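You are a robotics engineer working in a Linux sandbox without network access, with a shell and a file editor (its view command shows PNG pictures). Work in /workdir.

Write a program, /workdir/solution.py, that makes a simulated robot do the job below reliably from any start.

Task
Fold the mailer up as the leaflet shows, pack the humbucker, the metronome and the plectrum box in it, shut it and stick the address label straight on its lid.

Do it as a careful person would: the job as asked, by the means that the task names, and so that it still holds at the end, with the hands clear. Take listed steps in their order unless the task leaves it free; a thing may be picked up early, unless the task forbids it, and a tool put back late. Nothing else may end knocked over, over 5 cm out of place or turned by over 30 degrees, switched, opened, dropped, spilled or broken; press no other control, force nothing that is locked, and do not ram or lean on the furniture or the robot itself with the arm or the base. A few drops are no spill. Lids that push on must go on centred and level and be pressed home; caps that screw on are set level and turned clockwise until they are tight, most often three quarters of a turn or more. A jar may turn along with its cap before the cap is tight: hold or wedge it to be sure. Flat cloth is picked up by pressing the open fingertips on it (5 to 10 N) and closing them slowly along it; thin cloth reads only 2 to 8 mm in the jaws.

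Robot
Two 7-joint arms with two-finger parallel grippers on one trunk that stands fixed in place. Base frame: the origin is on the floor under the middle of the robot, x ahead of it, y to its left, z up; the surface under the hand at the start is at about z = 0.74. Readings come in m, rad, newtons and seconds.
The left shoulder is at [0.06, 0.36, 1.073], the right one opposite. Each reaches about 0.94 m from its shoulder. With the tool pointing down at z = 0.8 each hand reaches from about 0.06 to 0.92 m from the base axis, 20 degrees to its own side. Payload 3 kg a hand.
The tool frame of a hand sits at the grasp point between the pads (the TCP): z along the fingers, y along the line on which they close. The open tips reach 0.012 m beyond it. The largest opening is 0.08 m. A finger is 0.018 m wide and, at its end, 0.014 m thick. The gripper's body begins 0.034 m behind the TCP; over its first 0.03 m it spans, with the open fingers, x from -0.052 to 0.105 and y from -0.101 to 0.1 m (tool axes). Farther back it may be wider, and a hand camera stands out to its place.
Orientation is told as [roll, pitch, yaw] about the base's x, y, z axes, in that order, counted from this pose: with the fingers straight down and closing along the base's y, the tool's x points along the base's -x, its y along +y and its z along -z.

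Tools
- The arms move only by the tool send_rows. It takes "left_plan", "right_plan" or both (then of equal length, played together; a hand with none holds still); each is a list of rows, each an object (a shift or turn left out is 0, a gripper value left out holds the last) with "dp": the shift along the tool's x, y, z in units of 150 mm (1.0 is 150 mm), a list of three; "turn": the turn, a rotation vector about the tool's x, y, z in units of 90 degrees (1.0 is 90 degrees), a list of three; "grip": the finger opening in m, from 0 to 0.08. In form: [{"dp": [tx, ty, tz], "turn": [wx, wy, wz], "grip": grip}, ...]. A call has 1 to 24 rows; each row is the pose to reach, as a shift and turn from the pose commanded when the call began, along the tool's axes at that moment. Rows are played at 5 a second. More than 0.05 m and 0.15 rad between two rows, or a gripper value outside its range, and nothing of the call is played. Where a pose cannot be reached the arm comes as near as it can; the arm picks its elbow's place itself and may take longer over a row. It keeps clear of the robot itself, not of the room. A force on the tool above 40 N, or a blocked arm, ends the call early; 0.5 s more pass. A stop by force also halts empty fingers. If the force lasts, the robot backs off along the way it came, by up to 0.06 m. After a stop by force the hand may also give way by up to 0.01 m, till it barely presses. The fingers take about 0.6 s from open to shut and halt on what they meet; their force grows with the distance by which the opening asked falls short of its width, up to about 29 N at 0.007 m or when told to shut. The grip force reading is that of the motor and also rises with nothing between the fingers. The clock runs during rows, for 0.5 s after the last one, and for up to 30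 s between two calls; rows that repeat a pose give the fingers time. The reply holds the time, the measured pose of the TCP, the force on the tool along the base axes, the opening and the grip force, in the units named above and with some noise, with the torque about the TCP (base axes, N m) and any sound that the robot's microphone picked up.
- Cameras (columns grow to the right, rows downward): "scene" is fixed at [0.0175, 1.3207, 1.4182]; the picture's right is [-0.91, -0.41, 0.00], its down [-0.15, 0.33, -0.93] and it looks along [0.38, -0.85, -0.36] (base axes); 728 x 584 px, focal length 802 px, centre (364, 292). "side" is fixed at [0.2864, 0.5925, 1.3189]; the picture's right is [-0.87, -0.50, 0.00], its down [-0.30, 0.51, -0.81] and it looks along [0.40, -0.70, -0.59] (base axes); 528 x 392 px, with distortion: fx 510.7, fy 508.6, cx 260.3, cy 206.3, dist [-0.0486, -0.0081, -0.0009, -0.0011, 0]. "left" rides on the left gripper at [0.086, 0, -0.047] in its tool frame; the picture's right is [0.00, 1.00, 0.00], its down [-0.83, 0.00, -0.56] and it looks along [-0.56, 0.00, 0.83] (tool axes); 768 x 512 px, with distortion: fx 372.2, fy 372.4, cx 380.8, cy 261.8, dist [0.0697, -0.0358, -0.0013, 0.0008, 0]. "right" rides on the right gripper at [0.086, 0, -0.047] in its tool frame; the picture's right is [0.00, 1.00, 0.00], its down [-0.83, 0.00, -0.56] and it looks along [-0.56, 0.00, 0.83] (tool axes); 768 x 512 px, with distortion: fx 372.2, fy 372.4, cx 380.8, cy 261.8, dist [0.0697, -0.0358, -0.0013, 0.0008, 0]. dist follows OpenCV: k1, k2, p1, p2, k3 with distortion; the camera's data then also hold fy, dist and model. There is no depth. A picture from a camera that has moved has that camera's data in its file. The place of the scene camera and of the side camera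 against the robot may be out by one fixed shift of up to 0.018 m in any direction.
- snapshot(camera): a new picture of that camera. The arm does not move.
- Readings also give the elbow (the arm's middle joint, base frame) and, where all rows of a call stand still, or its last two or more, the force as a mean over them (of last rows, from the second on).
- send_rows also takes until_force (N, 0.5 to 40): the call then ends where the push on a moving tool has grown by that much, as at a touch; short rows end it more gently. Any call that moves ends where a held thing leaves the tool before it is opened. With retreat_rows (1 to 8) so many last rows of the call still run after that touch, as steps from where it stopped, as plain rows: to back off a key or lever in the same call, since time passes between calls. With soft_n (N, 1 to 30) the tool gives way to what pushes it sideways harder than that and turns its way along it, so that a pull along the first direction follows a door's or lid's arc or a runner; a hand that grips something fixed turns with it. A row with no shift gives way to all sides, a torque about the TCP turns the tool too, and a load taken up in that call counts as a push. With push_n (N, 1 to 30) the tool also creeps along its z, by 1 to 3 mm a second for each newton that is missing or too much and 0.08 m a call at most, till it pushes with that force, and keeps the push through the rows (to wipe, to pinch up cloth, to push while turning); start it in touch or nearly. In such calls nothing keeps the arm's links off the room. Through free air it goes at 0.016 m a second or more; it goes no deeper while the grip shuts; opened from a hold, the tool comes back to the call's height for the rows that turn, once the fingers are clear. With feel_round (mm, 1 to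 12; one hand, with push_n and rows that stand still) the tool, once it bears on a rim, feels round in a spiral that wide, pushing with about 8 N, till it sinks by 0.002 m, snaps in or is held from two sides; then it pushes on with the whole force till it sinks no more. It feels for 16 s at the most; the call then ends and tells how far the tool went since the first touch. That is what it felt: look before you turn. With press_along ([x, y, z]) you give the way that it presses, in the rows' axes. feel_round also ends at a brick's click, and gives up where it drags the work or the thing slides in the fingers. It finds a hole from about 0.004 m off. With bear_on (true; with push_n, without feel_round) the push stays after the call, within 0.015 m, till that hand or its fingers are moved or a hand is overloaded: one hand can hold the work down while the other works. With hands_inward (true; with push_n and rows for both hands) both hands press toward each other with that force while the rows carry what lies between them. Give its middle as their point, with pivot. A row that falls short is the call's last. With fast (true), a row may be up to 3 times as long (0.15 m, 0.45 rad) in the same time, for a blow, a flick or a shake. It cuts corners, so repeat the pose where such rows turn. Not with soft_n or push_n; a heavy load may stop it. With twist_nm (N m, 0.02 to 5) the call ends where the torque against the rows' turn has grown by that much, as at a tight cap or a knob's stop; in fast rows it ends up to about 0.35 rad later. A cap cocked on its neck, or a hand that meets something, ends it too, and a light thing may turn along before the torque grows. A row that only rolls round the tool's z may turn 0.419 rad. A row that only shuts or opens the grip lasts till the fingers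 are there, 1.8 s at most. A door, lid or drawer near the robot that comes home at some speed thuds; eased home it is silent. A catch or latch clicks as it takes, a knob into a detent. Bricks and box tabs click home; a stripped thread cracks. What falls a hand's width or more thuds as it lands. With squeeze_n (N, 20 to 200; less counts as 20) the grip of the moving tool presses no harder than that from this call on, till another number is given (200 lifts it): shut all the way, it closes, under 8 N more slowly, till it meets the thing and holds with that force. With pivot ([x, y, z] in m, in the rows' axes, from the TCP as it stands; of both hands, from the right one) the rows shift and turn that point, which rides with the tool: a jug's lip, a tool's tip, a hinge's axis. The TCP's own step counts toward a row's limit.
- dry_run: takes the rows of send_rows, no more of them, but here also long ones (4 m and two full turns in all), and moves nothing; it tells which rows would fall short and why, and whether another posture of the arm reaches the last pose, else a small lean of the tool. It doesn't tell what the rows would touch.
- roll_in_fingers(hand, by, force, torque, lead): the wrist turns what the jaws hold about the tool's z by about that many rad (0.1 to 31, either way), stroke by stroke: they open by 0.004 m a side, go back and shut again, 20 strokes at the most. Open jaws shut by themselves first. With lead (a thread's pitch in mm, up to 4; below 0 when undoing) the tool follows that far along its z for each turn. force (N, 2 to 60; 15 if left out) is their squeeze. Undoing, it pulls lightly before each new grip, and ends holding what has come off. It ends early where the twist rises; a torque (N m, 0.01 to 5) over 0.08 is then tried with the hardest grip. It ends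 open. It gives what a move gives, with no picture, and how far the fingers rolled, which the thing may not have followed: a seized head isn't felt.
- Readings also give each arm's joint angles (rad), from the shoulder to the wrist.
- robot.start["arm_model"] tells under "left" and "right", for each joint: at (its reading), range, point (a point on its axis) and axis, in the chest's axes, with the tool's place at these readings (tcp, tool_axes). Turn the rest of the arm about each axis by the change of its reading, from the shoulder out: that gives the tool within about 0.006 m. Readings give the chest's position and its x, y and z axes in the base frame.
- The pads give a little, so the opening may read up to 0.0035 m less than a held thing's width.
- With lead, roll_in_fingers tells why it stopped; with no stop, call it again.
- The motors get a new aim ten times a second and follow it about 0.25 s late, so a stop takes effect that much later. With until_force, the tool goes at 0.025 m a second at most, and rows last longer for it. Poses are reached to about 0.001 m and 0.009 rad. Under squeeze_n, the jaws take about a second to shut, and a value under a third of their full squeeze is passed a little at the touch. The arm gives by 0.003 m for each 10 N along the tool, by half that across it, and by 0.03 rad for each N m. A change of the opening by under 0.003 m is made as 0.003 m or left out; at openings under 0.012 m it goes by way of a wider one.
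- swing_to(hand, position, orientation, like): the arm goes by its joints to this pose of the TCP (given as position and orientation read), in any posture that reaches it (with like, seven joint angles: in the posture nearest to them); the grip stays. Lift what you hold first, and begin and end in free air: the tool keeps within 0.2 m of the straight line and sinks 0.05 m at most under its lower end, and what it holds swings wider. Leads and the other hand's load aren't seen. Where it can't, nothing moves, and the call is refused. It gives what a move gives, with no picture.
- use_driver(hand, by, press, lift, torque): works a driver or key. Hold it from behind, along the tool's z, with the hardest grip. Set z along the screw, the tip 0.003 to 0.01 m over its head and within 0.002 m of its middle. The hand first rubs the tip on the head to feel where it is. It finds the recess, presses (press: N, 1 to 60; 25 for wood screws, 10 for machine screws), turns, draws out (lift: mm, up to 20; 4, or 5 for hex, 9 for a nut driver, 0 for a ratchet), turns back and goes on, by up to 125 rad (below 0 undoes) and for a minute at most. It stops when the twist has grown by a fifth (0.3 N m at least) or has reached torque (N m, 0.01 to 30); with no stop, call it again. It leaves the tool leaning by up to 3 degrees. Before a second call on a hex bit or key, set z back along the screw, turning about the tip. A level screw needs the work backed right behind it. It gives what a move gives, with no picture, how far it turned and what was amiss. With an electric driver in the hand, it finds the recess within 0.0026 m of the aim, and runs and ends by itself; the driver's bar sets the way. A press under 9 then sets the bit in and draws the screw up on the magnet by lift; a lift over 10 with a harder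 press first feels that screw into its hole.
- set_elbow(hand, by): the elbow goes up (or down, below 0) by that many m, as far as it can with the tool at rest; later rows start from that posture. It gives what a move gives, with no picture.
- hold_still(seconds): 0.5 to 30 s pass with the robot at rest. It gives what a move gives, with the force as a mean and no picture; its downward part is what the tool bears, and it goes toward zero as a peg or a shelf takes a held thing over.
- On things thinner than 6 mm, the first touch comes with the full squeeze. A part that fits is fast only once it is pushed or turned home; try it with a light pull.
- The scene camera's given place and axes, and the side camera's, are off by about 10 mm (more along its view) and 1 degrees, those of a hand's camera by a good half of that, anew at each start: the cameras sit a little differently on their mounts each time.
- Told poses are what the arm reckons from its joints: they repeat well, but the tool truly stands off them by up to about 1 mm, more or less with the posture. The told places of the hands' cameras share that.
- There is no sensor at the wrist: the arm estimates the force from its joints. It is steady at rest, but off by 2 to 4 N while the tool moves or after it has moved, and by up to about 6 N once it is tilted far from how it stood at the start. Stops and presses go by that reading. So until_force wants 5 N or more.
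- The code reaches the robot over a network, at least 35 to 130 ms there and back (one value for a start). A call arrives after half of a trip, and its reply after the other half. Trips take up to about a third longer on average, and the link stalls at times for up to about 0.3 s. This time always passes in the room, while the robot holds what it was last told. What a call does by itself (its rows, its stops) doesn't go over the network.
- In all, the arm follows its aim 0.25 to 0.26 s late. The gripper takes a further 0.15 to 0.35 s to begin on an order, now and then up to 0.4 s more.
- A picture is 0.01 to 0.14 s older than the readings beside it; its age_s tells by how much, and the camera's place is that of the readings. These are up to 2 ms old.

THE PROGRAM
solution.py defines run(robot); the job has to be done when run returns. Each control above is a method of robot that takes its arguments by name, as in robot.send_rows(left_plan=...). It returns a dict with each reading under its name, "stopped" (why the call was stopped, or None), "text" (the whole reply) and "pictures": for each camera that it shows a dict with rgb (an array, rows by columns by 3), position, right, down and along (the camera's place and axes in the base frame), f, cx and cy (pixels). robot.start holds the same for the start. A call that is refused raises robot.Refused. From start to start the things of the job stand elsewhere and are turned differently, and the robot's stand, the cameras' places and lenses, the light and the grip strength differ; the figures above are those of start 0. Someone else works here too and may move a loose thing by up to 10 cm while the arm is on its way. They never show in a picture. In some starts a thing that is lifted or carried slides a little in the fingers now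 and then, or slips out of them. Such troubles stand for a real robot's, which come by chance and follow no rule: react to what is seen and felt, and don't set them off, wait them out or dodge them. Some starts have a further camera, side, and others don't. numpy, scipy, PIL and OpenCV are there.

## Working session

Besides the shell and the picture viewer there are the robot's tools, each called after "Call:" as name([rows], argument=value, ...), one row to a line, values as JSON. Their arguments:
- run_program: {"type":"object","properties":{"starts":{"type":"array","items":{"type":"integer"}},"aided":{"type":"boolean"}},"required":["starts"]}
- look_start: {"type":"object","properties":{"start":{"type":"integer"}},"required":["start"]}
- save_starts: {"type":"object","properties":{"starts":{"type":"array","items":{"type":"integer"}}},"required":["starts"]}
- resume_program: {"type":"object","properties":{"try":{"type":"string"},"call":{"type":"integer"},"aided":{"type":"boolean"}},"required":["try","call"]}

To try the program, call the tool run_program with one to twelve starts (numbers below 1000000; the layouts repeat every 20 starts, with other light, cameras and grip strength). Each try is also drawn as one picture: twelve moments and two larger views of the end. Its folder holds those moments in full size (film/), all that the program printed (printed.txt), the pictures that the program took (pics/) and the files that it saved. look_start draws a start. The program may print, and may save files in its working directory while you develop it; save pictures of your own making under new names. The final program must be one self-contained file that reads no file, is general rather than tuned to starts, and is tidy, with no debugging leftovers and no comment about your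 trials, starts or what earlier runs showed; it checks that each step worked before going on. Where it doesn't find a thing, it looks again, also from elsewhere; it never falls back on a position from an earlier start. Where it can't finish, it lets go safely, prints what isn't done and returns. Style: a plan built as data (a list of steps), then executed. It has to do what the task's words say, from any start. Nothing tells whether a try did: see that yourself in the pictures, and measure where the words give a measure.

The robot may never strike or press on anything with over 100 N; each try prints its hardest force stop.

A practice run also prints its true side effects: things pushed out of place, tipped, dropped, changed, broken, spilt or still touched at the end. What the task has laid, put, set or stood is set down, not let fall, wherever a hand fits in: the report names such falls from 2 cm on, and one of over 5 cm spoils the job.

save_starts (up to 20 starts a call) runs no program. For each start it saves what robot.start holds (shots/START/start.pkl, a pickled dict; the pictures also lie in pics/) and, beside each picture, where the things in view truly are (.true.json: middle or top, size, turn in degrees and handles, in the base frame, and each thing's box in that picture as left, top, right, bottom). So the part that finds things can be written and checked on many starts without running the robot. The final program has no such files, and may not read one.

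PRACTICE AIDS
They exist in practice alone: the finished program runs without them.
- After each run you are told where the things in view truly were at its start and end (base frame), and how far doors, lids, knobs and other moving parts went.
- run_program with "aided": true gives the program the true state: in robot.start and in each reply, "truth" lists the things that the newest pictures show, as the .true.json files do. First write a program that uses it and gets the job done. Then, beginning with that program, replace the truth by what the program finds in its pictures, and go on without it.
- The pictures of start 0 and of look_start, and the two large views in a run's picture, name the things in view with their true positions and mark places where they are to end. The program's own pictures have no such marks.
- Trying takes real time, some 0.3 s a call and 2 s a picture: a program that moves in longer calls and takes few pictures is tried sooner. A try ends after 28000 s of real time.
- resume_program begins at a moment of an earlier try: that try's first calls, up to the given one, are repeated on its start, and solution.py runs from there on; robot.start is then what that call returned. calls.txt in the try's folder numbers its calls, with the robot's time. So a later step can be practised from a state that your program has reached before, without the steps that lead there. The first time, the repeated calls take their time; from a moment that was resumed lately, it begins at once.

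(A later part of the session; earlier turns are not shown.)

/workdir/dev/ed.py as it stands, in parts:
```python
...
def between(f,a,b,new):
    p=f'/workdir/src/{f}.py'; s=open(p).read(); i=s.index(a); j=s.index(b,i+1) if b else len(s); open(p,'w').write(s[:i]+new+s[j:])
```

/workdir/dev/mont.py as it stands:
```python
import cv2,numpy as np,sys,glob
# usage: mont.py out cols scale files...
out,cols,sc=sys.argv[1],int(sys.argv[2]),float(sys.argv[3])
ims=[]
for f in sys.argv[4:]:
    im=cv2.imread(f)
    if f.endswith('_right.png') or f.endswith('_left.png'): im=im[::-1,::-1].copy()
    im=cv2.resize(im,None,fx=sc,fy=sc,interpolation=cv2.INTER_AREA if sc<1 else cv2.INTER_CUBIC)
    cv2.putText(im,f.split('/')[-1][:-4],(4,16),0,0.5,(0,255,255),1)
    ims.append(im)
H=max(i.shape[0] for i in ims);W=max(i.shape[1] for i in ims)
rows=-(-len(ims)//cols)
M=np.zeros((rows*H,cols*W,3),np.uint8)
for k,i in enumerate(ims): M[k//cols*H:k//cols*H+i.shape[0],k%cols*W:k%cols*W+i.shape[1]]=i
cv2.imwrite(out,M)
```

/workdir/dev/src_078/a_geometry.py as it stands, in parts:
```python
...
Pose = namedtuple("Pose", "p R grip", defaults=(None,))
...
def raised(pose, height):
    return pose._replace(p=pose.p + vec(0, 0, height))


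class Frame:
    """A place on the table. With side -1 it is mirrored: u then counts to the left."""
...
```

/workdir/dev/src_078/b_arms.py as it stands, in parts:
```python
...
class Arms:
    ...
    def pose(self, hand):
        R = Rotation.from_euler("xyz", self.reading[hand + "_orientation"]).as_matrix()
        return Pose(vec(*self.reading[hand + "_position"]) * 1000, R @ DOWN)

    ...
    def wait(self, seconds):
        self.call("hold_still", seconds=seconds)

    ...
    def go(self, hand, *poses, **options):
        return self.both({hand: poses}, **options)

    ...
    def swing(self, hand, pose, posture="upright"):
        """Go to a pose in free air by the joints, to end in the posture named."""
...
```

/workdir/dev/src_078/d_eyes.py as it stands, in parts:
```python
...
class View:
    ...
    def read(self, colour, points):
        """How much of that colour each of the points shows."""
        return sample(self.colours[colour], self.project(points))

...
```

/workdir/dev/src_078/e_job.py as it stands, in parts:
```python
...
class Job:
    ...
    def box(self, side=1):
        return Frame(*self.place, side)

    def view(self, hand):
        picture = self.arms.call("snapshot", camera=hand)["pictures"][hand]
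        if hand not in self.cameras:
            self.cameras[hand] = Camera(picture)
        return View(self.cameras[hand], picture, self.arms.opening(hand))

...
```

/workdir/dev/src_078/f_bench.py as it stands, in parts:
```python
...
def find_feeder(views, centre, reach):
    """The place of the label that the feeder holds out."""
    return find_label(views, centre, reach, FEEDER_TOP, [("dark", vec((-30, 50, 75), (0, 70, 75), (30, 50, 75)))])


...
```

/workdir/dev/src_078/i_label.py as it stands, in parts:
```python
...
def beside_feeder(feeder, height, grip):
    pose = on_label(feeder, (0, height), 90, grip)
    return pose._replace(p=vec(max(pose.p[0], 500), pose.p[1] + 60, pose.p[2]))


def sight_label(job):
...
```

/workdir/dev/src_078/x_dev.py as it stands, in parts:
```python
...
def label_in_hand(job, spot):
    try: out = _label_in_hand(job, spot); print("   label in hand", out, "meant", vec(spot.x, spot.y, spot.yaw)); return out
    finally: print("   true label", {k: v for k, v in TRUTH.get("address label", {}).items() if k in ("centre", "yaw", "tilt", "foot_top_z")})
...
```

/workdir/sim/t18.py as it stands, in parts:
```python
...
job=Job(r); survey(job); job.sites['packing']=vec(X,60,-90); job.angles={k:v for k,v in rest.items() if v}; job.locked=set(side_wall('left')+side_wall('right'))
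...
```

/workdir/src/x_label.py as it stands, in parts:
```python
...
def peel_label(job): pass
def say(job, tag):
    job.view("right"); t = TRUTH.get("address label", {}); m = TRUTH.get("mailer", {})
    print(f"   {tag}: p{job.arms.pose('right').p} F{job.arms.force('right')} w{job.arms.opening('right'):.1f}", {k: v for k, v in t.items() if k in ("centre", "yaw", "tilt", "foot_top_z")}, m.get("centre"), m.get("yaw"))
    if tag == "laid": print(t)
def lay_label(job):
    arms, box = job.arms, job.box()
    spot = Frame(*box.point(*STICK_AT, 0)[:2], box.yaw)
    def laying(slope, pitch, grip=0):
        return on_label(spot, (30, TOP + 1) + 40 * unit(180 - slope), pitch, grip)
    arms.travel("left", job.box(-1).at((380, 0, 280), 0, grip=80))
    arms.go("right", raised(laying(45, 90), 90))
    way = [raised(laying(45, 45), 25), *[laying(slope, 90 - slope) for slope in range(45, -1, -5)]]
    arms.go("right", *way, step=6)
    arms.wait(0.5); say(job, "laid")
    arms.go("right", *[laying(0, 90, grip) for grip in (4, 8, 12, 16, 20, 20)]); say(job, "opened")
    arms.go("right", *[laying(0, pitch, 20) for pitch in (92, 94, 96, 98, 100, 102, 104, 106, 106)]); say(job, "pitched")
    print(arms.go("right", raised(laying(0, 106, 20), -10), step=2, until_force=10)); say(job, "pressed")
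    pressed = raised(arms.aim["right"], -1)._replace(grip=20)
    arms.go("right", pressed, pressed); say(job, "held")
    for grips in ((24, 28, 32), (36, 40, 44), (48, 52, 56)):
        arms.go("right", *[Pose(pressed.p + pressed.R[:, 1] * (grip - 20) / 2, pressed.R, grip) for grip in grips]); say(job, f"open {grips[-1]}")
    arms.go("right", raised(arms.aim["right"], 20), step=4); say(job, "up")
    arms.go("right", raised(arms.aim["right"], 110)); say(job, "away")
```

Call:
resume_program(try="078_start101", call=561, aided=true)

```text
start 101: the program ran to its end; ended at 1006 s after 43 calls; force stops 0; side effects: none; picture: runs/079_start101/film.png
truly, at the start (base frame, m): mailer middle [0.521, -0.017, 0.741], turned -91.0 degrees; humbucker middle [0.586, 0.334, 0.75], turned 125.0 degrees; mailer inside top [0.525, -0.018, 0.743], turned -91.0 degrees; metronome middle [0.635, 0.218, 0.749], turned 26.0 degrees; plectrum box middle [0.737, 0.343, 0.749], turned 141.0 degrees; address label middle [0.647, -0.33, 0.816], turned -109.0 degrees; mailer right lid wing middle [0.673, -0.127, 0.741], turned to 0.0 degrees (shut 90.0, open 0.0); mailer right back ear middle [0.595, -0.137, 0.741], turned to 0.0 degrees (shut 90.0, open 0.0); label feeder middle [0.697, -0.347, 0.777], turned -109.0 degrees; mailer right wall top middle [0.517, -0.172, 0.741], turned to 0.0 degrees (shut 90.0, open 0.0); mailer right outer wall middle [0.518, -0.142, 0.741], turned to -0.0 degrees (shut 90.0, open 0.0); mailer right inner wall middle [0.516, -0.201, 0.741], turned to 0.0 degrees (shut 90.0, open 0.0); mailer lid middle [0.675, -0.021, 0.741], turned to -0.0 degrees (shut 90.0, open 0.0); mailer back wall middle [0.599, -0.019, 0.741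], turned to -0.0 degrees (shut 90.0, open 0.0); mailer left inner wall middle [0.526, 0.166, 0.741], turned to 0.0 degrees (shut 90.0, open 0.0); mailer tuck flap middle [0.748, -0.023, 0.741], turned to -0.0 degrees (shut 90.0, open 0.0)
truly, at the end (base frame, m): mailer middle [0.526, 0.06, 0.741], turned -91.0 degrees; humbucker middle [0.528, 0.102, 0.753], turned 179.0 degrees; mailer inside top [0.53, 0.06, 0.743], turned -91.0 degrees; metronome middle [0.545, 0.032, 0.752], turned 88.0 degrees; plectrum box middle [0.504, 0.031, 0.752], turned 88.0 degrees; address label middle [0.521, 0.041, 0.794], turned -90.0 degrees; mailer left wall top middle [0.527, 0.155, 0.794], turned to 93.6 degrees (shut 90.0, open 0.0); mailer left front ear middle [0.498, 0.155, 0.767], turned to 89.4 degrees (shut 90.0, open 0.0); mailer left lid wing middle [0.528, 0.146, 0.773], turned to 93.7 degrees (shut 90.0, open 0.0); mailer left outer wall middle [0.527, 0.158, 0.768], turned to 89.5 degrees (shut 90.0, open 0.0); mailer left inner wall middle [0.527, 0.151, 0.768], turned to 85.7 degrees (shut 90.0, open 0.0); mailer left back ear middle [0.556, 0.155, 0.766], turned to 89.4 degrees (shut 90.0, open 0.0); mailer lid middle [0.526, 0.06, 0.792], turned to 91.4 degrees (shut 90.0, open 0.0); mailer right wall top middle [0.524, -0.035, 0.795], turned to 80.3 degrees (shut 90.0, open 0.0); mailer front wall middle [0.474, 0.061, 0.768], turned to 89.2 degrees (shut 90.0, open 0.0); mailer tuck flap middle [0.477, 0.061, 0.767], turned to 88.1 degrees (shut 90.0, open 0.0)
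truly, parts that move: mailer right lid wing turns from 90 (shut) to 0 (open) degrees: 0 at the start, 0 to 162.9 on the way, 95.9 at the end; mailer right back ear turns from 90 (shut) to 0 (open) degrees: 0 at the start, -1 to 150.5 on the way, 89.5 at the end; mailer right wall top turns from 90 (shut) to 0 (open) degrees: 0 at the start, 0 to 99.5 on the way, 80.3 at the end; mailer right outer wall turns from 90 (shut) to 0 (open) degrees: -0 at the start, -0 to 90.5 on the way, 89.6 at the end; mailer right inner wall turns from 90 (shut) to 0 (open) degrees: 0 at the start, 0 to 105.6 on the way, 98.8 at the end; mailer lid turns from 90 (shut) to 0 (open) degrees: -0 at the start, -0 to 91.5 on the way, 91.4 at the end; mailer back wall turns from 90 (shut) to 0 (open) degrees: -0 at the start, -0.2 to 91.3 on the way, 91.3 at the end; mailer left inner wall turns from 90 (shut) to 0 (open) degrees: 0 at the start, -0.3 to 111.2 on the way, 85.7 at the end
```

```bash
cd /workdir && cut -c1-420 runs/079_start101/printed.txt; ls runs/079_start101/pics | head -30
```

```text
resuming ('078_start101', 17) 24.600000000000023
== 17 lay the label on the lid (call 550, t 955)
   laid: p[508.6  74.1 815.8] F[-0.4  0.3  1.6] w0.2 {'centre': [0.52, 0.04, 0.806], 'yaw': -91.0, 'tilt': 2, 'foot_top_z': [0.794, 0.817]} [0.522, 0.059, 0.741] -91.0
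{'name': 'address label', 'centre': [0.52, 0.04, 0.806], 'size': [0.08, 0.06, 0.0], 'yaw': -91.0, 'tilt': 2, 'foot_top_z': [0.794, 0.817]}
   opened: p[518.6  74.2 814.8] F[-0.7  0.5 -1.1] w19.7 {'centre': [0.516, 0.041, 0.802], 'yaw': -91.0, 'tilt': 2, 'foot_top_z': [0.793, 0.811]} [0.521, 0.06, 0.741] -91.0
   pitched: p[524.4  74.8 815.3] F[-1.3  0.6  5.6] w19.5 {'centre': [0.518, 0.041, 0.802], 'yaw': -91.0, 'tilt': 3, 'foot_top_z': [0.792, 0.812]} [0.522, 0.06, 0.741] -91.0
True
   pressed: p[524.9  75.3 815.6] F[-2.4  0.1  2.1] w19.3 {'centre': [0.518, 0.041, 0.802], 'yaw': -91.0, 'tilt': 3, 'foot_top_z': [0.792, 0.811]} [0.522, 0.06, 0.741] -91.0
   held: p[524.9  75.3 815.5] F[-1.   1.8  3.4] w19.5 {'centre': [0.518, 0.041, 0.802], 'yaw': -91.0, 'tilt': 3, 'foot_top_z': [0.792, 0.811]} [0.522, 0.06, 0.741] -91.0
   open 32: p[519.9  75.5 816.8] F[3.2 1.3 2.6] w31.7 {'centre': [0.519, 0.041, 0.802], 'yaw': -91.0, 'tilt': 3, 'foot_top_z': [0.792, 0.813]} [0.524, 0.06, 0.741] -91.0
   open 44: p[514.8  75.6 818.4] F[2.4 1.4 3.4] w44.1 {'centre': [0.52, 0.041, 0.794], 'yaw': -90.0, 'tilt': 3, 'foot_top_z': [0.792, 0.795]} [0.525, 0.06, 0.741] -91.0
   open 56: p[508.4  75.3 820.3] F[3.1 0.9 3.3] w56.3 {'centre': [0.521, 0.041, 0.794], 'yaw': -90.0, 'tilt': 3, 'foot_top_z': [0.792, 0.795]} [0.526, 0.06, 0.741] -91.0
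   up: p[506.7  74.8 838. ] F[-0.6  0.2 -3.6] w56.1 {'centre': [0.521, 0.041, 0.794], 'yaw': -90.0, 'tilt': 3, 'foot_top_z': [0.792, 0.795]} [0.526, 0.06, 0.741] -91.0
   away: p[508.2  74.5 947.8] F[-0.1  0.2 -1.5] w56.1 {'centre': [0.521, 0.041, 0.794], 'yaw': -90.0, 'tilt': 3, 'foot_top_z': [0.792, 0.795]} [0.526, 0.06, 0.741] -91.0
   label on lid [520.7  41.7 -90.6] {'centre': [0.521, 0.041, 0.794], 'yaw': -90.0, 'tilt': 3, 'foot_top_z': [0.792, 0.795]}
   mailer [522.7  60.8 -91.2] err [-3.3  0.8 -0.2] l91/91 tf90/88 rlw90/96 llw90/94 bw92/91 fw94/89 lfe90/89 lbe90/89 low90/90 lwt90/94 liw90/86 rfe90/89 rbe90/90 row90/90 rwt90/80 riw90/99 | 
   humb [524.2 103.1  -0.4] true [528. 102. 179.] metr [543.6  34.2  -0.4] true [545.  32.  88.] plec [499.7  34.   -0.4] true [504.  31.  88.] addr [ 645.  -327.4 -108.8] true [521.  41. -90.]
Not done: press the label on straight
                                                                                                                                                                                                                                                                                                                                                                                                                                    
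624_right.json
624_right.png
626_right.json
626_right.png
628_right.json
628_right.png
630_right.json
630_right.png
632_right.json
632_right.png
634_right.json
634_right.png
636_right.json
636_right.png
638_right.json
638_right.png
640_right.json
640_right.png
643_right.json
643_right.png
648_right.json
648_right.png
```

```bash
cd /workdir && python - <<'EOF'
s=open('src/x_label.py').read()
a=s.index('    pressed = raised(')
s=s[:a]+'''    pressed = raised(arms.aim["right"], 3)._replace(grip=20)
    arms.go("right", pressed, pressed); say(job, "lifted")
    side = pressed._replace(p=pressed.p + box.axes[:, 0] * 6)
    arms.go("right", side, side, step=2); say(job, "side")
    arms.go("right", pressed, pressed, step=2); say(job, "back")
    for grips in ((24, 28, 32), (36, 40, 44), (48, 52, 56)):
        arms.go("right", *[Pose(pressed.p + pressed.R[:, 1] * (grip - 20) / 2, pressed.R, grip) for grip in grips]); say(job, f"open {grips[-1]}")
    arms.go("right", raised(arms.aim["right"], 20), step=4); say(job, "up")
    arms.go("right", raised(arms.aim["right"], 110)); say(job, "away")
'''
open('src/x_label.py','w').write(s)
EOF
./build.sh src/x_dev.py src/x_label.py; python dev/mont.py v/a.png 3 0.6 runs/079_start101/pics/6{24,26,28,34,36,38}_right.png
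```

```text
(no output)
```

Call:
resume_program(try="078_start101", call=561, aided=true)

```text
start 101: the program ran to its end; ended at 1010 s after 47 calls; force stops 0; side effects: none; picture: runs/080_start101/film.png
truly, at the start (base frame, m): mailer middle [0.521, -0.017, 0.741], turned -91.0 degrees; humbucker middle [0.586, 0.334, 0.75], turned 125.0 degrees; mailer inside top [0.525, -0.018, 0.743], turned -91.0 degrees; metronome middle [0.635, 0.218, 0.749], turned 26.0 degrees; plectrum box middle [0.737, 0.343, 0.749], turned 141.0 degrees; address label middle [0.647, -0.33, 0.816], turned -109.0 degrees; mailer right lid wing middle [0.673, -0.127, 0.741], turned to 0.0 degrees (shut 90.0, open 0.0); mailer right back ear middle [0.595, -0.137, 0.741], turned to 0.0 degrees (shut 90.0, open 0.0); label feeder middle [0.697, -0.347, 0.777], turned -109.0 degrees; mailer right wall top middle [0.517, -0.172, 0.741], turned to 0.0 degrees (shut 90.0, open 0.0); mailer right outer wall middle [0.518, -0.142, 0.741], turned to -0.0 degrees (shut 90.0, open 0.0); mailer right inner wall middle [0.516, -0.201, 0.741], turned to 0.0 degrees (shut 90.0, open 0.0); mailer lid middle [0.675, -0.021, 0.741], turned to -0.0 degrees (shut 90.0, open 0.0); mailer back wall middle [0.599, -0.019, 0.741], turned to -0.0 degrees (shut 90.0, open 0.0); mailer left inner wall middle [0.526, 0.166, 0.741], turned to 0.0 degrees (shut 90.0, open 0.0); mailer tuck flap middle [0.748, -0.023, 0.741], turned to -0.0 degrees (shut 90.0, open 0.0)
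truly, at the end (base frame, m): mailer middle [0.524, 0.06, 0.741], turned -91.0 degrees; address label middle [0.522, 0.041, 0.794], turned -92.0 degrees; mailer left wall top middle [0.526, 0.155, 0.794], turned to 93.7 degrees (shut 90.0, open 0.0); mailer left lid wing middle [0.527, 0.145, 0.773], turned to 93.7 degrees (shut 90.0, open 0.0); mailer left outer wall middle [0.526, 0.158, 0.768], turned to 89.5 degrees (shut 90.0, open 0.0); mailer left inner wall middle [0.526, 0.151, 0.768], turned to 85.5 degrees (shut 90.0, open 0.0); mailer lid middle [0.525, 0.06, 0.792], turned to 91.5 degrees (shut 90.0, open 0.0); mailer right wall top middle [0.522, -0.036, 0.795], turned to 80.3 degrees (shut 90.0, open 0.0); mailer front wall middle [0.472, 0.061, 0.768], turned to 89.3 degrees (shut 90.0, open 0.0); mailer tuck flap middle [0.475, 0.061, 0.767], turned to 88.0 degrees (shut 90.0, open 0.0); mailer back wall middle [0.575, 0.058, 0.768], turned to 91.1 degrees (shut 90.0, open 0.0); mailer right outer wall middle [0.522, -0.039, 0.768], turned to 89.5 degrees (shut 90.0, open 0.0); mailer right inner wall middle [0.522, -0.032, 0.77], turned to 98.8 degrees (shut 90.0, open 0.0); mailer right lid wing middle [0.523, -0.025, 0.773], turned to 95.9 degrees (shut 90.0, open 0.0); label feeder middle [0.697, -0.347, 0.777], turned -109.0 degrees; power lead middle [0.575, 0.472, 0.742]
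truly, parts that move: mailer right lid wing turns from 90 (shut) to 0 (open) degrees: 0 at the start, 0 to 95.9 on the way, 95.9 at the end; mailer right back ear turns from 90 (shut) to 0 (open) degrees: 0 at the start, 0 to 0 on the way, 0 at the end; mailer right wall top turns from 90 (shut) to 0 (open) degrees: 0 at the start, 0 to 80.3 on the way, 80.3 at the end; mailer right outer wall turns from 90 (shut) to 0 (open) degrees: -0 at the start, -0 to 89.6 on the way, 89.5 at the end; mailer right inner wall turns from 90 (shut) to 0 (open) degrees: 0 at the start, 0 to 98.8 on the way, 98.8 at the end; mailer lid turns from 90 (shut) to 0 (open) degrees: -0 at the start, -0 to 91.5 on the way, 91.5 at the end; mailer back wall turns from 90 (shut) to 0 (open) degrees: -0 at the start, -0 to 91.3 on the way, 91.1 at the end; mailer left inner wall turns from 90 (shut) to 0 (open) degrees: 0 at the start, 0 to 85.5 on the way, 85.5 at the end
```

```bash
cd /workdir; cut -c1-260 runs/080_start101/printed.txt | head -20
```

```text
resuming ('078_start101', 17) 24.600000000000023
== 17 lay the label on the lid (call 550, t 955)
   laid: p[508.4  74.9 815.9] F[-0.2  0.6  2.3] w0.2 {'centre': [0.519, 0.041, 0.806], 'yaw': -91.0, 'tilt': 2, 'foot_top_z': [0.794, 0.818]} [0.522, 0.059, 0.741] -91.0
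{'name': 'address label', 'centre': [0.519, 0.041, 0.806], 'size': [0.08, 0.06, 0.0], 'yaw': -91.0, 'tilt': 2, 'foot_top_z': [0.794, 0.818]}
   opened: p[518.9  74.1 815.1] F[-1.7 -0.1 -0.8] w19.5 {'centre': [0.521, 0.04, 0.804], 'yaw': -92.0, 'tilt': 2, 'foot_top_z': [0.794, 0.815]} [0.523, 0.059, 0.741] -91.0
   pitched: p[524.   74.6 815.2] F[-0.4 -0.6  5.4] w19.3 {'centre': [0.521, 0.04, 0.803], 'yaw': -92.0, 'tilt': 3, 'foot_top_z': [0.792, 0.813]} [0.523, 0.06, 0.741] -91.0
True
   pressed: p[524.3  75.1 815.4] F[-1.2 -0.3  3.2] w19.3 {'centre': [0.521, 0.04, 0.803], 'yaw': -92.0, 'tilt': 3, 'foot_top_z': [0.792, 0.813]} [0.523, 0.06, 0.741] -91.0
   lifted: p[523.5  74.5 816.4] F[-0.4 -0.2 -1. ] w19.5 {'centre': [0.521, 0.04, 0.803], 'yaw': -92.0, 'tilt': 3, 'foot_top_z': [0.792, 0.814]} [0.523, 0.06, 0.741] -91.0
   side: p[523.7  68.2 816.4] F[-1.2  2.  -2.1] w19.5 {'centre': [0.521, 0.04, 0.803], 'yaw': -92.0, 'tilt': 3, 'foot_top_z': [0.792, 0.814]} [0.523, 0.06, 0.741] -91.0
   back: p[524.1  73.7 816.6] F[-0.5 -0.5 -1.2] w19.5 {'centre': [0.521, 0.04, 0.803], 'yaw': -92.0, 'tilt': 3, 'foot_top_z': [0.792, 0.814]} [0.523, 0.06, 0.741] -91.0
   open 32: p[518.4  74.1 818.2] F[ 0.3  1.3 -0.3] w31.7 {'centre': [0.522, 0.04, 0.801], 'yaw': -92.0, 'tilt': 3, 'foot_top_z': [0.792, 0.81]} [0.524, 0.06, 0.741] -91.0
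   open 44: p[512.4  74.8 820.1] F[-0.6  0.8 -0.8] w43.7 {'centre': [0.522, 0.041, 0.794], 'yaw': -92.0, 'tilt': 2, 'foot_top_z': [0.792, 0.796]} [0.524, 0.06, 0.741] -91.0
   open 56: p[506.9  74.  821.4] F[ 0.5  0.3 -1.4] w55.6 {'centre': [0.522, 0.041, 0.794], 'yaw': -92.0, 'tilt': 2, 'foot_top_z': [0.792, 0.796]} [0.524, 0.06, 0.741] -91.0
   up: p[507.   74.7 841.8] F[ 0.3  0.2 -2.4] w55.6 {'centre': [0.522, 0.041, 0.794], 'yaw': -92.0, 'tilt': 2, 'foot_top_z': [0.792, 0.796]} [0.524, 0.06, 0.741] -91.0
   away: p[507.4  74.5 952.1] F[-0.2  0.4 -0.2] w55.6 {'centre': [0.522, 0.041, 0.794], 'yaw': -92.0, 'tilt': 2, 'foot_top_z': [0.792, 0.796]} [0.524, 0.06, 0.741] -91.0
   label on lid [522.1  41.  -91.7] {'centre': [0.522, 0.041, 0.794], 'yaw': -92.0, 'tilt': 2, 'foot_top_z': [0.792, 0.796]}
   mailer [522.7  60.8 -91.2] err [-1.3  0.8 -0.2] l91/92 tf90/88 rlw90/96 llw90/94 bw92/91 fw94/89 lfe90/nan lbe90/nan low90/90 lwt90/94 liw90/86 rfe90/89 rbe90/nan row90/90 rwt90/80 riw90/99 | 
   humb [524.2 103.1  -0.4] true None metr [543.6  34.2  -0.4] true None plec [499.7  34.   -0.4] true None addr [ 645.  -327.4 -108.8] true [522.  41. -92.]
Not done: press the label on straight
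```

View /workdir/v/a.png

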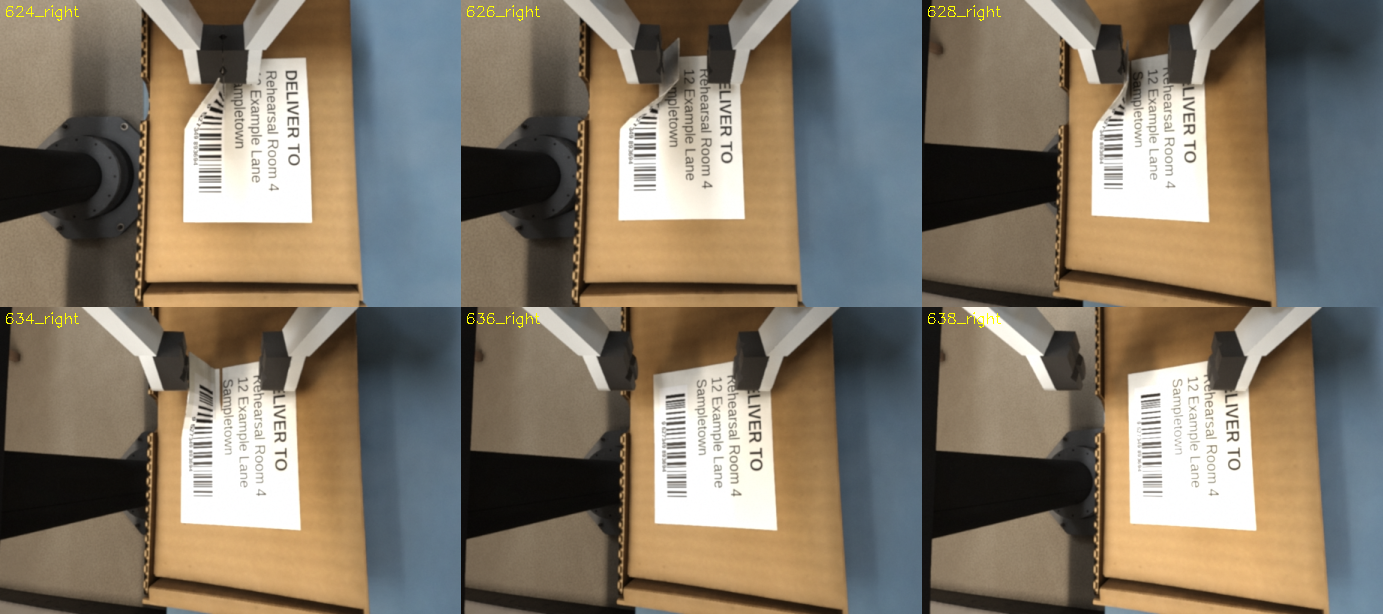

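```bash
cd /workdir && python - <<'EOF'
s=open('src/x_label.py').read()
a=s.index('    arms.wait(0.5); say(job, "laid")')
s=s[:a]+'''    arms.go("right", *[laying(0, pitch) for pitch in (94, 98, 102, 106)], raised(laying(0, 106), -2), step=2)
    print(label_in_hand(job, spot), spot.x, spot.y, spot.yaw); say(job, "pitched")
    print(arms.go("right", raised(laying(0, 106), -14), step=2, until_force=10)); say(job, "pressed")
    low = raised(arms.aim["right"], 2)
    def opened(pose, grip, finger): return Pose(pose.p + finger * pose.R[:, 1] * grip / 2, pose.R, grip)
    print(low.R[:, 1])
    arms.go("right", *[raised(opened(low, grip, -1), grip * 0.28) for grip in (0, 4, 8, 12, 16, 20, 20)]); say(job, "opened")
    side = arms.aim["right"]
    arms.go("right", side._replace(p=side.p + box.axes[:, 0] * 10), step=2); say(job, "side")
    arms.go("right", side, step=2)
    pressed = side
    arms.go("right", *[Pose(pressed.p + pressed.R[:, 1] * (grip - 20) / 2, pressed.R, grip) for grip in range(24, 60, 4)]); say(job, "open")
    arms.go("right", raised(arms.aim["right"], 20), step=4)
    arms.go("right", raised(arms.aim["right"], 110)); say(job, "away")
'''
open('src/x_label.py','w').write(s)
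EOF
./build.sh src/x_dev.py src/x_label.py
```

```text
(no output)
```

Call:
resume_program(try="078_start101", call=561, aided=true)

```text
start 101: the program ran to its end; ended at 1007 s after 39 calls; force stops 0; side effects: none; picture: runs/081_start101/film.png
truly, at the start (base frame, m): mailer middle [0.521, -0.017, 0.741], turned -91.0 degrees; humbucker middle [0.586, 0.334, 0.75], turned 125.0 degrees; mailer inside top [0.525, -0.018, 0.743], turned -91.0 degrees; metronome middle [0.635, 0.218, 0.749], turned 26.0 degrees; plectrum box middle [0.737, 0.343, 0.749], turned 141.0 degrees; address label middle [0.647, -0.33, 0.816], turned -109.0 degrees; mailer right lid wing middle [0.673, -0.127, 0.741], turned to 0.0 degrees (shut 90.0, open 0.0); mailer right back ear middle [0.595, -0.137, 0.741], turned to 0.0 degrees (shut 90.0, open 0.0); label feeder middle [0.697, -0.347, 0.777], turned -109.0 degrees; mailer right wall top middle [0.517, -0.172, 0.741], turned to 0.0 degrees (shut 90.0, open 0.0); mailer right outer wall middle [0.518, -0.142, 0.741], turned to -0.0 degrees (shut 90.0, open 0.0); mailer right inner wall middle [0.516, -0.201, 0.741], turned to 0.0 degrees (shut 90.0, open 0.0); mailer lid middle [0.675, -0.021, 0.741], turned to -0.0 degrees (shut 90.0, open 0.0); mailer back wall middle [0.599, -0.019, 0.741], turned to -0.0 degrees (shut 90.0, open 0.0); mailer left inner wall middle [0.526, 0.166, 0.741], turned to 0.0 degrees (shut 90.0, open 0.0); mailer tuck flap middle [0.748, -0.023, 0.741], turned to -0.0 degrees (shut 90.0, open 0.0)
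truly, at the end (base frame, m): mailer middle [0.531, 0.059, 0.741], turned -91.0 degrees; address label middle [0.53, 0.04, 0.794], turned -91.0 degrees; mailer left wall top middle [0.534, 0.154, 0.794], turned to 93.6 degrees (shut 90.0, open 0.0); mailer left lid wing middle [0.534, 0.145, 0.774], turned to 93.7 degrees (shut 90.0, open 0.0); mailer left outer wall middle [0.534, 0.157, 0.768], turned to 89.5 degrees (shut 90.0, open 0.0); mailer left inner wall middle [0.534, 0.15, 0.768], turned to 85.6 degrees (shut 90.0, open 0.0); mailer lid middle [0.532, 0.059, 0.793], turned to 91.4 degrees (shut 90.0, open 0.0); mailer right wall top middle [0.529, -0.036, 0.795], turned to 80.4 degrees (shut 90.0, open 0.0); mailer tuck flap middle [0.483, 0.06, 0.768], turned to 88.0 degrees (shut 90.0, open 0.0); mailer front wall middle [0.48, 0.06, 0.768], turned to 89.3 degrees (shut 90.0, open 0.0); mailer right outer wall middle [0.529, -0.04, 0.768], turned to 89.5 degrees (shut 90.0, open 0.0); mailer back wall middle [0.583, 0.058, 0.768], turned to 90.6 degrees (shut 90.0, open 0.0); mailer right inner wall middle [0.529, -0.033, 0.77], turned to 98.8 degrees (shut 90.0, open 0.0); mailer right lid wing middle [0.53, -0.026, 0.774], turned to 95.9 degrees (shut 90.0, open 0.0); label feeder middle [0.697, -0.347, 0.777], turned -109.0 degrees; power lead middle [0.575, 0.472, 0.742]
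truly, parts that move: mailer right lid wing turns from 90 (shut) to 0 (open) degrees: 0 at the start, 0 to 95.9 on the way, 95.9 at the end; mailer right back ear turns from 90 (shut) to 0 (open) degrees: 0 at the start, 0 to 0 on the way, 0 at the end; mailer right wall top turns from 90 (shut) to 0 (open) degrees: 0 at the start, 0 to 80.4 on the way, 80.4 at the end; mailer right outer wall turns from 90 (shut) to 0 (open) degrees: -0 at the start, -0 to 89.6 on the way, 89.5 at the end; mailer right inner wall turns from 90 (shut) to 0 (open) degrees: 0 at the start, 0 to 98.8 on the way, 98.8 at the end; mailer lid turns from 90 (shut) to 0 (open) degrees: -0 at the start, -0 to 91.5 on the way, 91.4 at the end; mailer back wall turns from 90 (shut) to 0 (open) degrees: -0 at the start, -0 to 91.3 on the way, 90.6 at the end; mailer left inner wall turns from 90 (shut) to 0 (open) degrees: 0 at the start, 0 to 85.6 on the way, 85.6 at the end
```

```bash
cd /workdir; cut -c1-260 runs/081_start101/printed.txt | head -16; python dev/mont.py v/a.png 3 0.6 $(ls runs/081_start101/pics/*_right.png | sed -n 2,7p)
```

```text
resuming ('078_start101', 17) 24.600000000000023
== 17 lay the label on the lid (call 550, t 955)
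   label in hand [518.1  41.9 -91.3] meant [518.4  43.9 -91.2]
   true label {'centre': [0.52, 0.04, 0.803], 'yaw': -91.0, 'tilt': 3, 'foot_top_z': [0.792, 0.813]}
[518.1  41.9 -91.3] 518.3618927032325 43.90415035057221 -91.15084085383725
   pitched: p[514.4  74.5 813.2] F[-2.  -1.   3.1] w0.2 {'centre': [0.52, 0.04, 0.803], 'yaw': -91.0, 'tilt': 3, 'foot_top_z': [0.792, 0.813]} [0.521, 0.059, 0.741] -91.0
True
   pressed: p[513.9  75.3 812.6] F[-1.6  0.   0.7] w0.2 {'centre': [0.52, 0.04, 0.803], 'yaw': -91.0, 'tilt': 2, 'foot_top_z': [0.793, 0.813]} [0.521, 0.059, 0.741] -91.0
[-1.   0.   0.3]
   opened: p[523.9  74.  816.8] F[-1.5  0.2 -1.1] w20.4 {'centre': [0.528, 0.04, 0.804], 'yaw': -91.0, 'tilt': 1, 'foot_top_z': [0.794, 0.815]} [0.529, 0.059, 0.741] -91.0
   side: p[524.1  64.6 816.8] F[-0.6  1.5  0. ] w20.4 {'centre': [0.528, 0.04, 0.804], 'yaw': -91.0, 'tilt': 1, 'foot_top_z': [0.794, 0.815]} [0.529, 0.059, 0.741] -91.0
   open: p[506.8  74.5 822.4] F[ 0.4  0.8 -0.7] w56.5 {'centre': [0.53, 0.04, 0.794], 'yaw': -91.0, 'tilt': 2, 'foot_top_z': [0.793, 0.796]} [0.531, 0.059, 0.741] -91.0
   away: p[506.9  74.9 952.5] F[-0.3 -0.3 -0.7] w56.5 {'centre': [0.53, 0.04, 0.794], 'yaw': -91.0, 'tilt': 2, 'foot_top_z': [0.793, 0.796]} [0.531, 0.059, 0.741] -91.0
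   label on lid [529.7  40.6 -91.3] {'centre': [0.53, 0.04, 0.794], 'yaw': -91.0, 'tilt': 2, 'foot_top_z': [0.793, 0.796]}
   mailer [522.7  60.8 -91.2] err [-8.3  1.8 -0.2] l91/91 tf90/88 rlw90/96 llw90/94 bw92/91 fw94/89 lfe90/89 lbe90/nan low90/90 lwt90/94 liw90/86 rfe90/89 rbe90/nan row90/90 rwt90/80 riw90/99 | 
   humb [524.2 103.1  -0.4] true None metr [543.6  34.2  -0.4] true None plec [499.7  34.   -0.4] true None addr [ 645.  -327.4 -108.8] true [530.  40. -91.]
```

View /workdir/v/a.png

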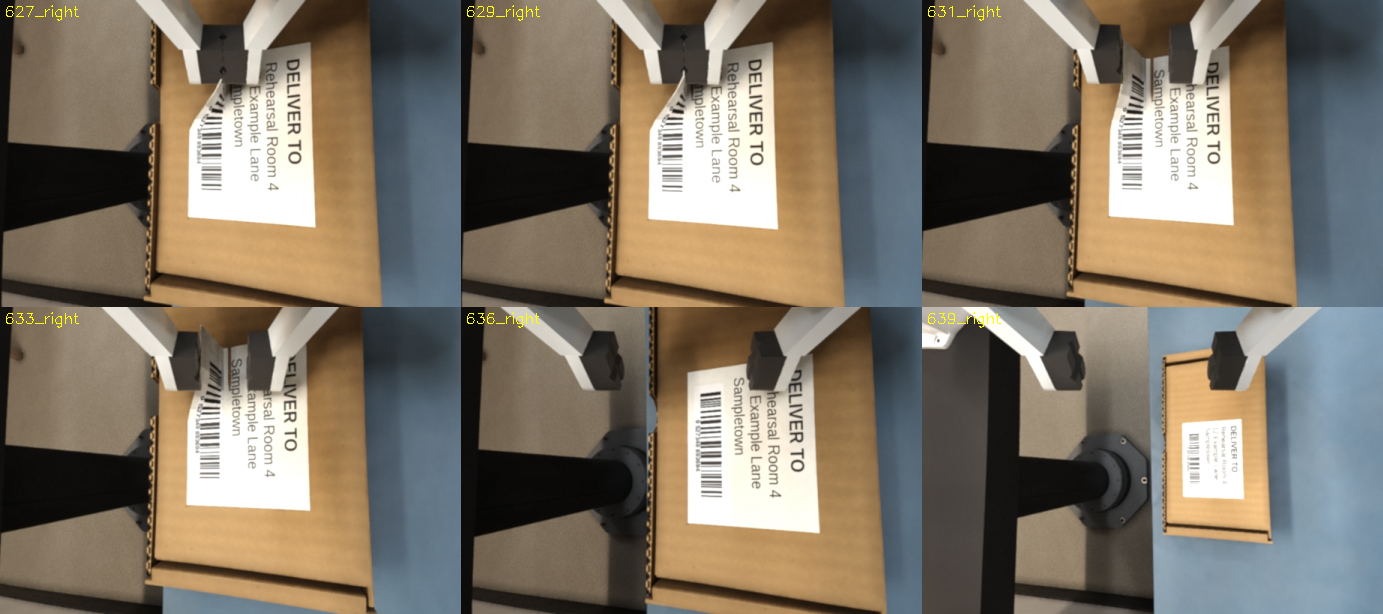

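```bash
cd /workdir && sed -n 140,324p src/g_fold.py
```

```text
    """Pinch the front wall, which stands it upright."""
    way = above_front_wall(end, 46)
    arms.swing(end.other, way[0], "lean out")
    arms.go(end.other, *way[1:], on_front_wall(end, 90, 34, 1, ahead=3), on_front_wall(end, 90, 20))
    arms.pinch(end.other, "the front wall")


def leave_front_wall(arms, end):
    arms.go(end.other, on_front_wall(end))
    arms.grip(end.other, 32)
    arms.go(end.other, *above_front_wall(end, 32)[::-1])
    arms.swing(end.other, station(end.seen_from(-end.side)))


def slide(job, side, site):
    """Slide the pinched mailer to a site; the free hand goes along above it."""
    start, job.place = job.box(side), job.sites[site]
    end = job.box(side)
    job.arms.both({end.other: [on_front_wall(start, down=-1), on_front_wall(end, down=-1), on_front_wall(end)],
                   end.hand: [job.arms.aim[end.hand], station(end)]}, step=15)
    return end


def fold_front_ear(arms, end):
    def behind(angle, gap=0, z=27):
        normal = unit(angle - 90)
        point = (95, -51.5) + 31 * unit(angle) + normal * (HINGE + gap + np.abs(normal) @ (7, 9))
        return end.at((*point, z), -90, y=47, grip=80)

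    arms.go(end.hand, behind(0, 8, 90), behind(0, 8), *map(behind, np.linspace(0, 148, 10)))
    arms.wait(3)
    arms.go(end.hand, behind(124), behind(99), behind(75), behind(75, 6, 90))


# By the ear's angle: the camera's bearing, the lean along u and against v, the opening, and the
# fingertip's place along the ear, up the wall and off the ear.
BACK_EAR = [(0, 0, 36, 0, 80, 40, 26, 14), (30, -15, 38, 14, 80, 38, 26, 12), (55, -50, 34, 27, 60, 37, 28, 10),
            (75, -78, 26, 29, 20, 36, 29, 8), (100, -90, 21, 28, 10, 36, 29, 8), (150, -90, 19, 29, 10, 36, 29, 10)]


def fold_back_ear(arms, end, wall):
    up, inward, outward = vec(0, *unit(wall)), vec(0, *unit(wall + 90)), vec(1, 0, 0)

    def behind(angle, shift=(0, 0, 0), back=0):
        camera, lean_u, lean_v, grip, out, height, off = blend(BACK_EAR, angle)
        c, s = unit(angle)
        point = (95, 51.5, HINGE) + (outward * c + inward * s) * out + up * height + (outward * s - inward * c) * off
        return end.at(point + shift, camera, math.hypot(lean_u, lean_v), bearing((lean_u, -lean_v)),
                      y=grip / 2 + 7, grip=grip, back=back)

    arms.swing(end.hand, behind(0, (35, 0, 90)))
    arms.go(end.hand, behind(0, (35, 10, 0)), behind(0, (0, 10, 0)),
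            *map(behind, (15, 30, 45, 63, 82, 100, 115, 130, 145)))
    arms.wait(6)
    arms.go(end.hand, behind(100), behind(85), behind(85, (15, 0, 0)), behind(85, (15, 0, 0), 70))
    arms.swing(end.hand, beside_end(end))


def beside_end(end):
    return end.at((200, -20, 130), -90, 10, grip=0)


def draw_back_wall(arms, end):
    """Folding the ear pushes the back wall out: draw it in again by dragging the ear's top edge."""
    def on_ear(wall, radius):
        return end.at((97, *((51.5, HINGE) + radius * unit(wall + 38))), -90, 15, -90, x=-9, grip=0)

    arms.go(end.hand, on_ear(74, 100), on_ear(74, 60))
    arms.go(end.hand, on_ear(74, 54), *[on_ear(wall, 53.5) for wall in (76, 80, 84, 88, 90)], step=3)
    arms.go(end.hand, on_ear(90, 62), on_ear(88, 100), beside_end(end))


# The way of the fingertip that rolls a side wall over: u, z, the hand's lean and its opening.
ROLL = [(209, 16, 26, 0), (198, 27, 32, 0), (182, 41, 39, 0), (165, 56, 45, 0), (147, 69, 48, 10),
        (130, 77, 50, 45), (116, 76, 50, 60), (100, 74, 50, 55), (84, 74, 47, 48), (71, 74, 45, 42),
        (62, 60, 25, 42), (63, 45, 10, 38), (70, 30, 0, 30), (80, 22, 0, 20)]
TUCK_IN = [(72, 22), (68, 15), (76, 16), (80, 18), (84, 20), (88, 22), (91, 23)]
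# Presses of the palm on the double wall: the palm's height, the opening and the lean.
PRESSES = [(51, 12), (49, 12), (47, 12), (56, 12), (56, 0), (53, 0, 3), (52, 12), (48, 12), (46, 12), (44, 12)]


def rolling(end, u, z, lean, grip):
    return end.at((u, np.interp(lean, (5, 25), (-20, -28)), z), -90, lean, y=grip / 2, grip=grip)


def astride(end, palm, grip, lean=0, out=0):
    """A finger on each side of the double wall, with the palm at that height."""
    pose = end.at((99.7 - max(grip, 9.7) / 2 + out, -20, palm - 46), -90, grip=grip)
    return swivel(pose, end.point(95, 0, 35), end.axes[:, 1], -end.side * lean)


def roll_side_wall(arms, end, first):
    """Tip the mailer to get a finger under the side wall, and roll that up, over and down."""
    heel, angle = (212, 6) if first else (100, 9)
    tipped = swivel(on_front_wall(end, 85), end.point(-heel, 0, 0), end.axes[:, 1], -end.side * angle)
    path = [rolling(end, *row) for row in ROLL]
    outside = rolling(end, ROLL[0][0] + 25, *ROLL[0][1:])
    arms.both({end.other: [tipped], end.hand: [raised(outside, 80)]})
    arms.go(end.hand, outside)
    arms.both({end.other: [tipped, on_front_wall(end), on_front_wall(end, down=5)], end.hand: path[:2]}, step=8)
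    for pose in path[2:]:
        arms.go(end.hand, pose, step=12)


def square_up(arms, end):
    """Stand the back wall upright, keep it so by clamping its ear, and stand the front wall upright."""
    far = end.seen_from(-end.side)
    arms.go(end.hand, astride(end, 63, 16), astride(end, 56, 16), step=3)
    leave_front_wall(arms, end)
    arms.go(end.other, beside_lid(far, (150, 150, 190)), under_lid(far, 62, 110), under_lid(far, 62, 40), under_lid(far, 76, 40))
    arms.go(end.other, under_lid(far, 100, 40), step=10)
    arms.go(end.hand, *[astride(end, 56, 12.5)] * 3, step=3)
    arms.go(end.hand, *[astride(end, 56, 0)] * 2, step=3)
    arms.go(end.hand, *[astride(end, 52, 0, 2)] * 2, step=3)
    arms.go(end.other, under_lid(far, 76, 40), under_lid(far, 76, 110), station(far))
    take_front_wall(arms, end)
    arms.go(end.other, on_front_wall(end, 92), on_front_wall(end, 92, down=2))


def is_locked(job, hand):
    """A click tells that the tab of the end in hand has taken."""
    if job.arms.clicked:
        job.arms.clicked = False
        job.locked.update(side_wall(hand))
        job.angles.update(dict.fromkeys(["front wall", "back wall", *ears(hand), *job.locked], 90))
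    return job.locked.issuperset(side_wall(hand))


def lock_end(job, end):
    """Roll the side wall over the ears and press it down until its tab clicks."""
    arms, first = job.arms, not job.locked
    arms.clicked = False
    try:
        roll_side_wall(arms, end, first)
        if first and not arms.clicked:
            square_up(arms, end)
        elif not arms.clicked:
            arms.go(end.hand, *[rolling(end, u, z, 0, 105 - u) for u, z in TUCK_IN], step=3)
            arms.go(end.hand, astride(end, 69, 11), astride(end, 55, 11), step=3)
        for press in PRESSES:
            if not arms.clicked:
                arms.go(end.hand, *[astride(end, *press)] * 3, step=3)
    finally:
        job.angles.update(zip(side_wall(end.hand), (52, 38, 70)))
        is_locked(job, end.hand)
    arms.go(end.hand, astride(end, 60, 12), astride(end, 60, 30, out=8), astride(end, 115, 30, out=8),
            astride(end, 160, 30, out=60))
    arms.swing(end.hand, station(end))


def fold_end(job, side):
    """Fold in both ears of one end and lock its side wall over them."""
    arms = job.arms
    take_front_wall(arms, job.box(side))
    end = slide(job, side, job.box(side).hand)
    arms.go(end.other, on_front_wall(end, down=5))
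    if end.hand + " back ear" not in job.angles:
        fold_front_ear(arms, end)
        fold_back_ear(arms, end, min(job.angles["back wall"], 87))
        job.angles.update(dict.fromkeys(ears(end.hand), 84))
        if not job.locked:
            draw_back_wall(arms, end)
    lock_end(job, end)
    if all(hand + " inner wall" in job.locked for hand in HANDS):
        end = slide(job, side, "packing")
    leave_front_wall(arms, end)


def keep_in_place(job):
    """Slide the open box back to where it is packed, if it has strayed."""
    x, y, yaw = job.place - job.sites["packing"]
    if math.hypot(x, y) > 30 or abs(wrap(yaw)) > 8:
        take_front_wall(job.arms, job.box())
        leave_front_wall(job.arms, slide(job, 1, "packing"))
        job.look()


def ears(hand):
    return [f"{hand} {part} ear" for part in ("front", "back")]


def side_wall(hand):
    return [f"{hand} {part}" for part in ("outer wall", "wall top", "inner wall")]
```

```bash
cd /workdir && cat > /tmp/e1.py <<'EOF'
exec(open('dev/ed.py').read())
between('i_label','def sight_label(job):','def peel_label(job):','''def sight_label(job):
    """Tells whether the feeder holds the label out."""
    job.arms.swing("right", beside_feeder(Frame(*job.label), 170, 80), "lean in")
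    for height, reach in ((170, 130), (270, 200)):
        job.arms.go("right", beside_feeder(Frame(*job.label), height, 80))
        job.arms.wait(0.5)
        place = find_feeder([job.view("right")], job.label, (reach, reach, 45))
        if place is not None:
            job.label = place
            return True
    return False


''')
EOF
cat dev/ed.py; cat dev/st.py; sed -n 1,60p sim/t18.py
```

```text
def sub(f,a,b,n=1):
    p=f'/workdir/src/{f}.py'; s=open(p).read(); assert s.count(a)>=1,(f,a); open(p,'w').write(s.replace(a,b) if n==0 else s.replace(a,b,n))
def between(f,a,b,new):
    p=f'/workdir/src/{f}.py'; s=open(p).read(); i=s.index(a); j=s.index(b,i+1) if b else len(s); open(p,'w').write(s[:i]+new+s[j:])
import sys,glob,json,pickle,re; sys.path.insert(0,'/workdir/dev'); from picat import pics
exec(''.join(open(f).read() for f in sorted(glob.glob('/workdir/src/[a-j]_*.py'))))
np.set_printoptions(precision=1,suppress=True,linewidth=200)
def state(run,i):
    st=pickle.load(open(f'/workdir/runs/{run}/state{i}.pkl','rb'))[0]; job=Job.__new__(Job)
    for k,v in st.items():
        if k=='cameras': v={h:Camera.__new__(Camera) for h in v}; [v[h].__dict__.update(st[k][h]) for h in v]
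        if k in('room','bulky') and v is not None: v=Room(v)
        setattr(job,k,v)
    return job
def load(f,cam,w):
    d=json.load(open(f[:-4]+'.json')); d=d.get('camera',d); d['rgb']=cv2.imread(f)[...,::-1].copy(); return View(cam,d,w)
"""packing onward in the replica from a folded empty box"""
import sys; exec(open('/workdir/sim/whole.py').read().split("if __name__")[0])
n=int(sys.argv[1]); X=max(510,EDGE[n]+70); LAY[n]=dict(LAY[n],mailer=(X,60,-90),**{k:(X-60+dx,340,yaw) for k,dx,yaw in zip(ITEMS,(0,100,190),(60,20,-30))})
R=lsim.Robot; rest={k:90 for k in PANELS}; rest.update({'lid':6,'tuck flap':0,'left lid wing':0,'right lid wing':0,'floor':0})
class Closed(R):
    def __init__(s,*a,**k): R.__init__(s,*a,rest=rest,**k)
lsim.Robot=Closed; world(n); lsim.Robot=R
job=Job(r); survey(job); job.sites['packing']=vec(X,60,-90); job.angles={k:v for k,v in rest.items() if v}; job.locked=set(side_wall('left')+side_wall('right'))
for side in(-1,1): job.arms.swing(job.box(side).hand,station(job.box(side)))
for i in range(9,int(sys.argv[2])+1):
    play(job,i,i); B=Frame(*true('mailer')); print('     in box',*[np.r_[B.local(np.r_[true(k)[:2],0])[:2],wrap(true(k)[2]-B.yaw-90,180)] for k in ITEMS])
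```

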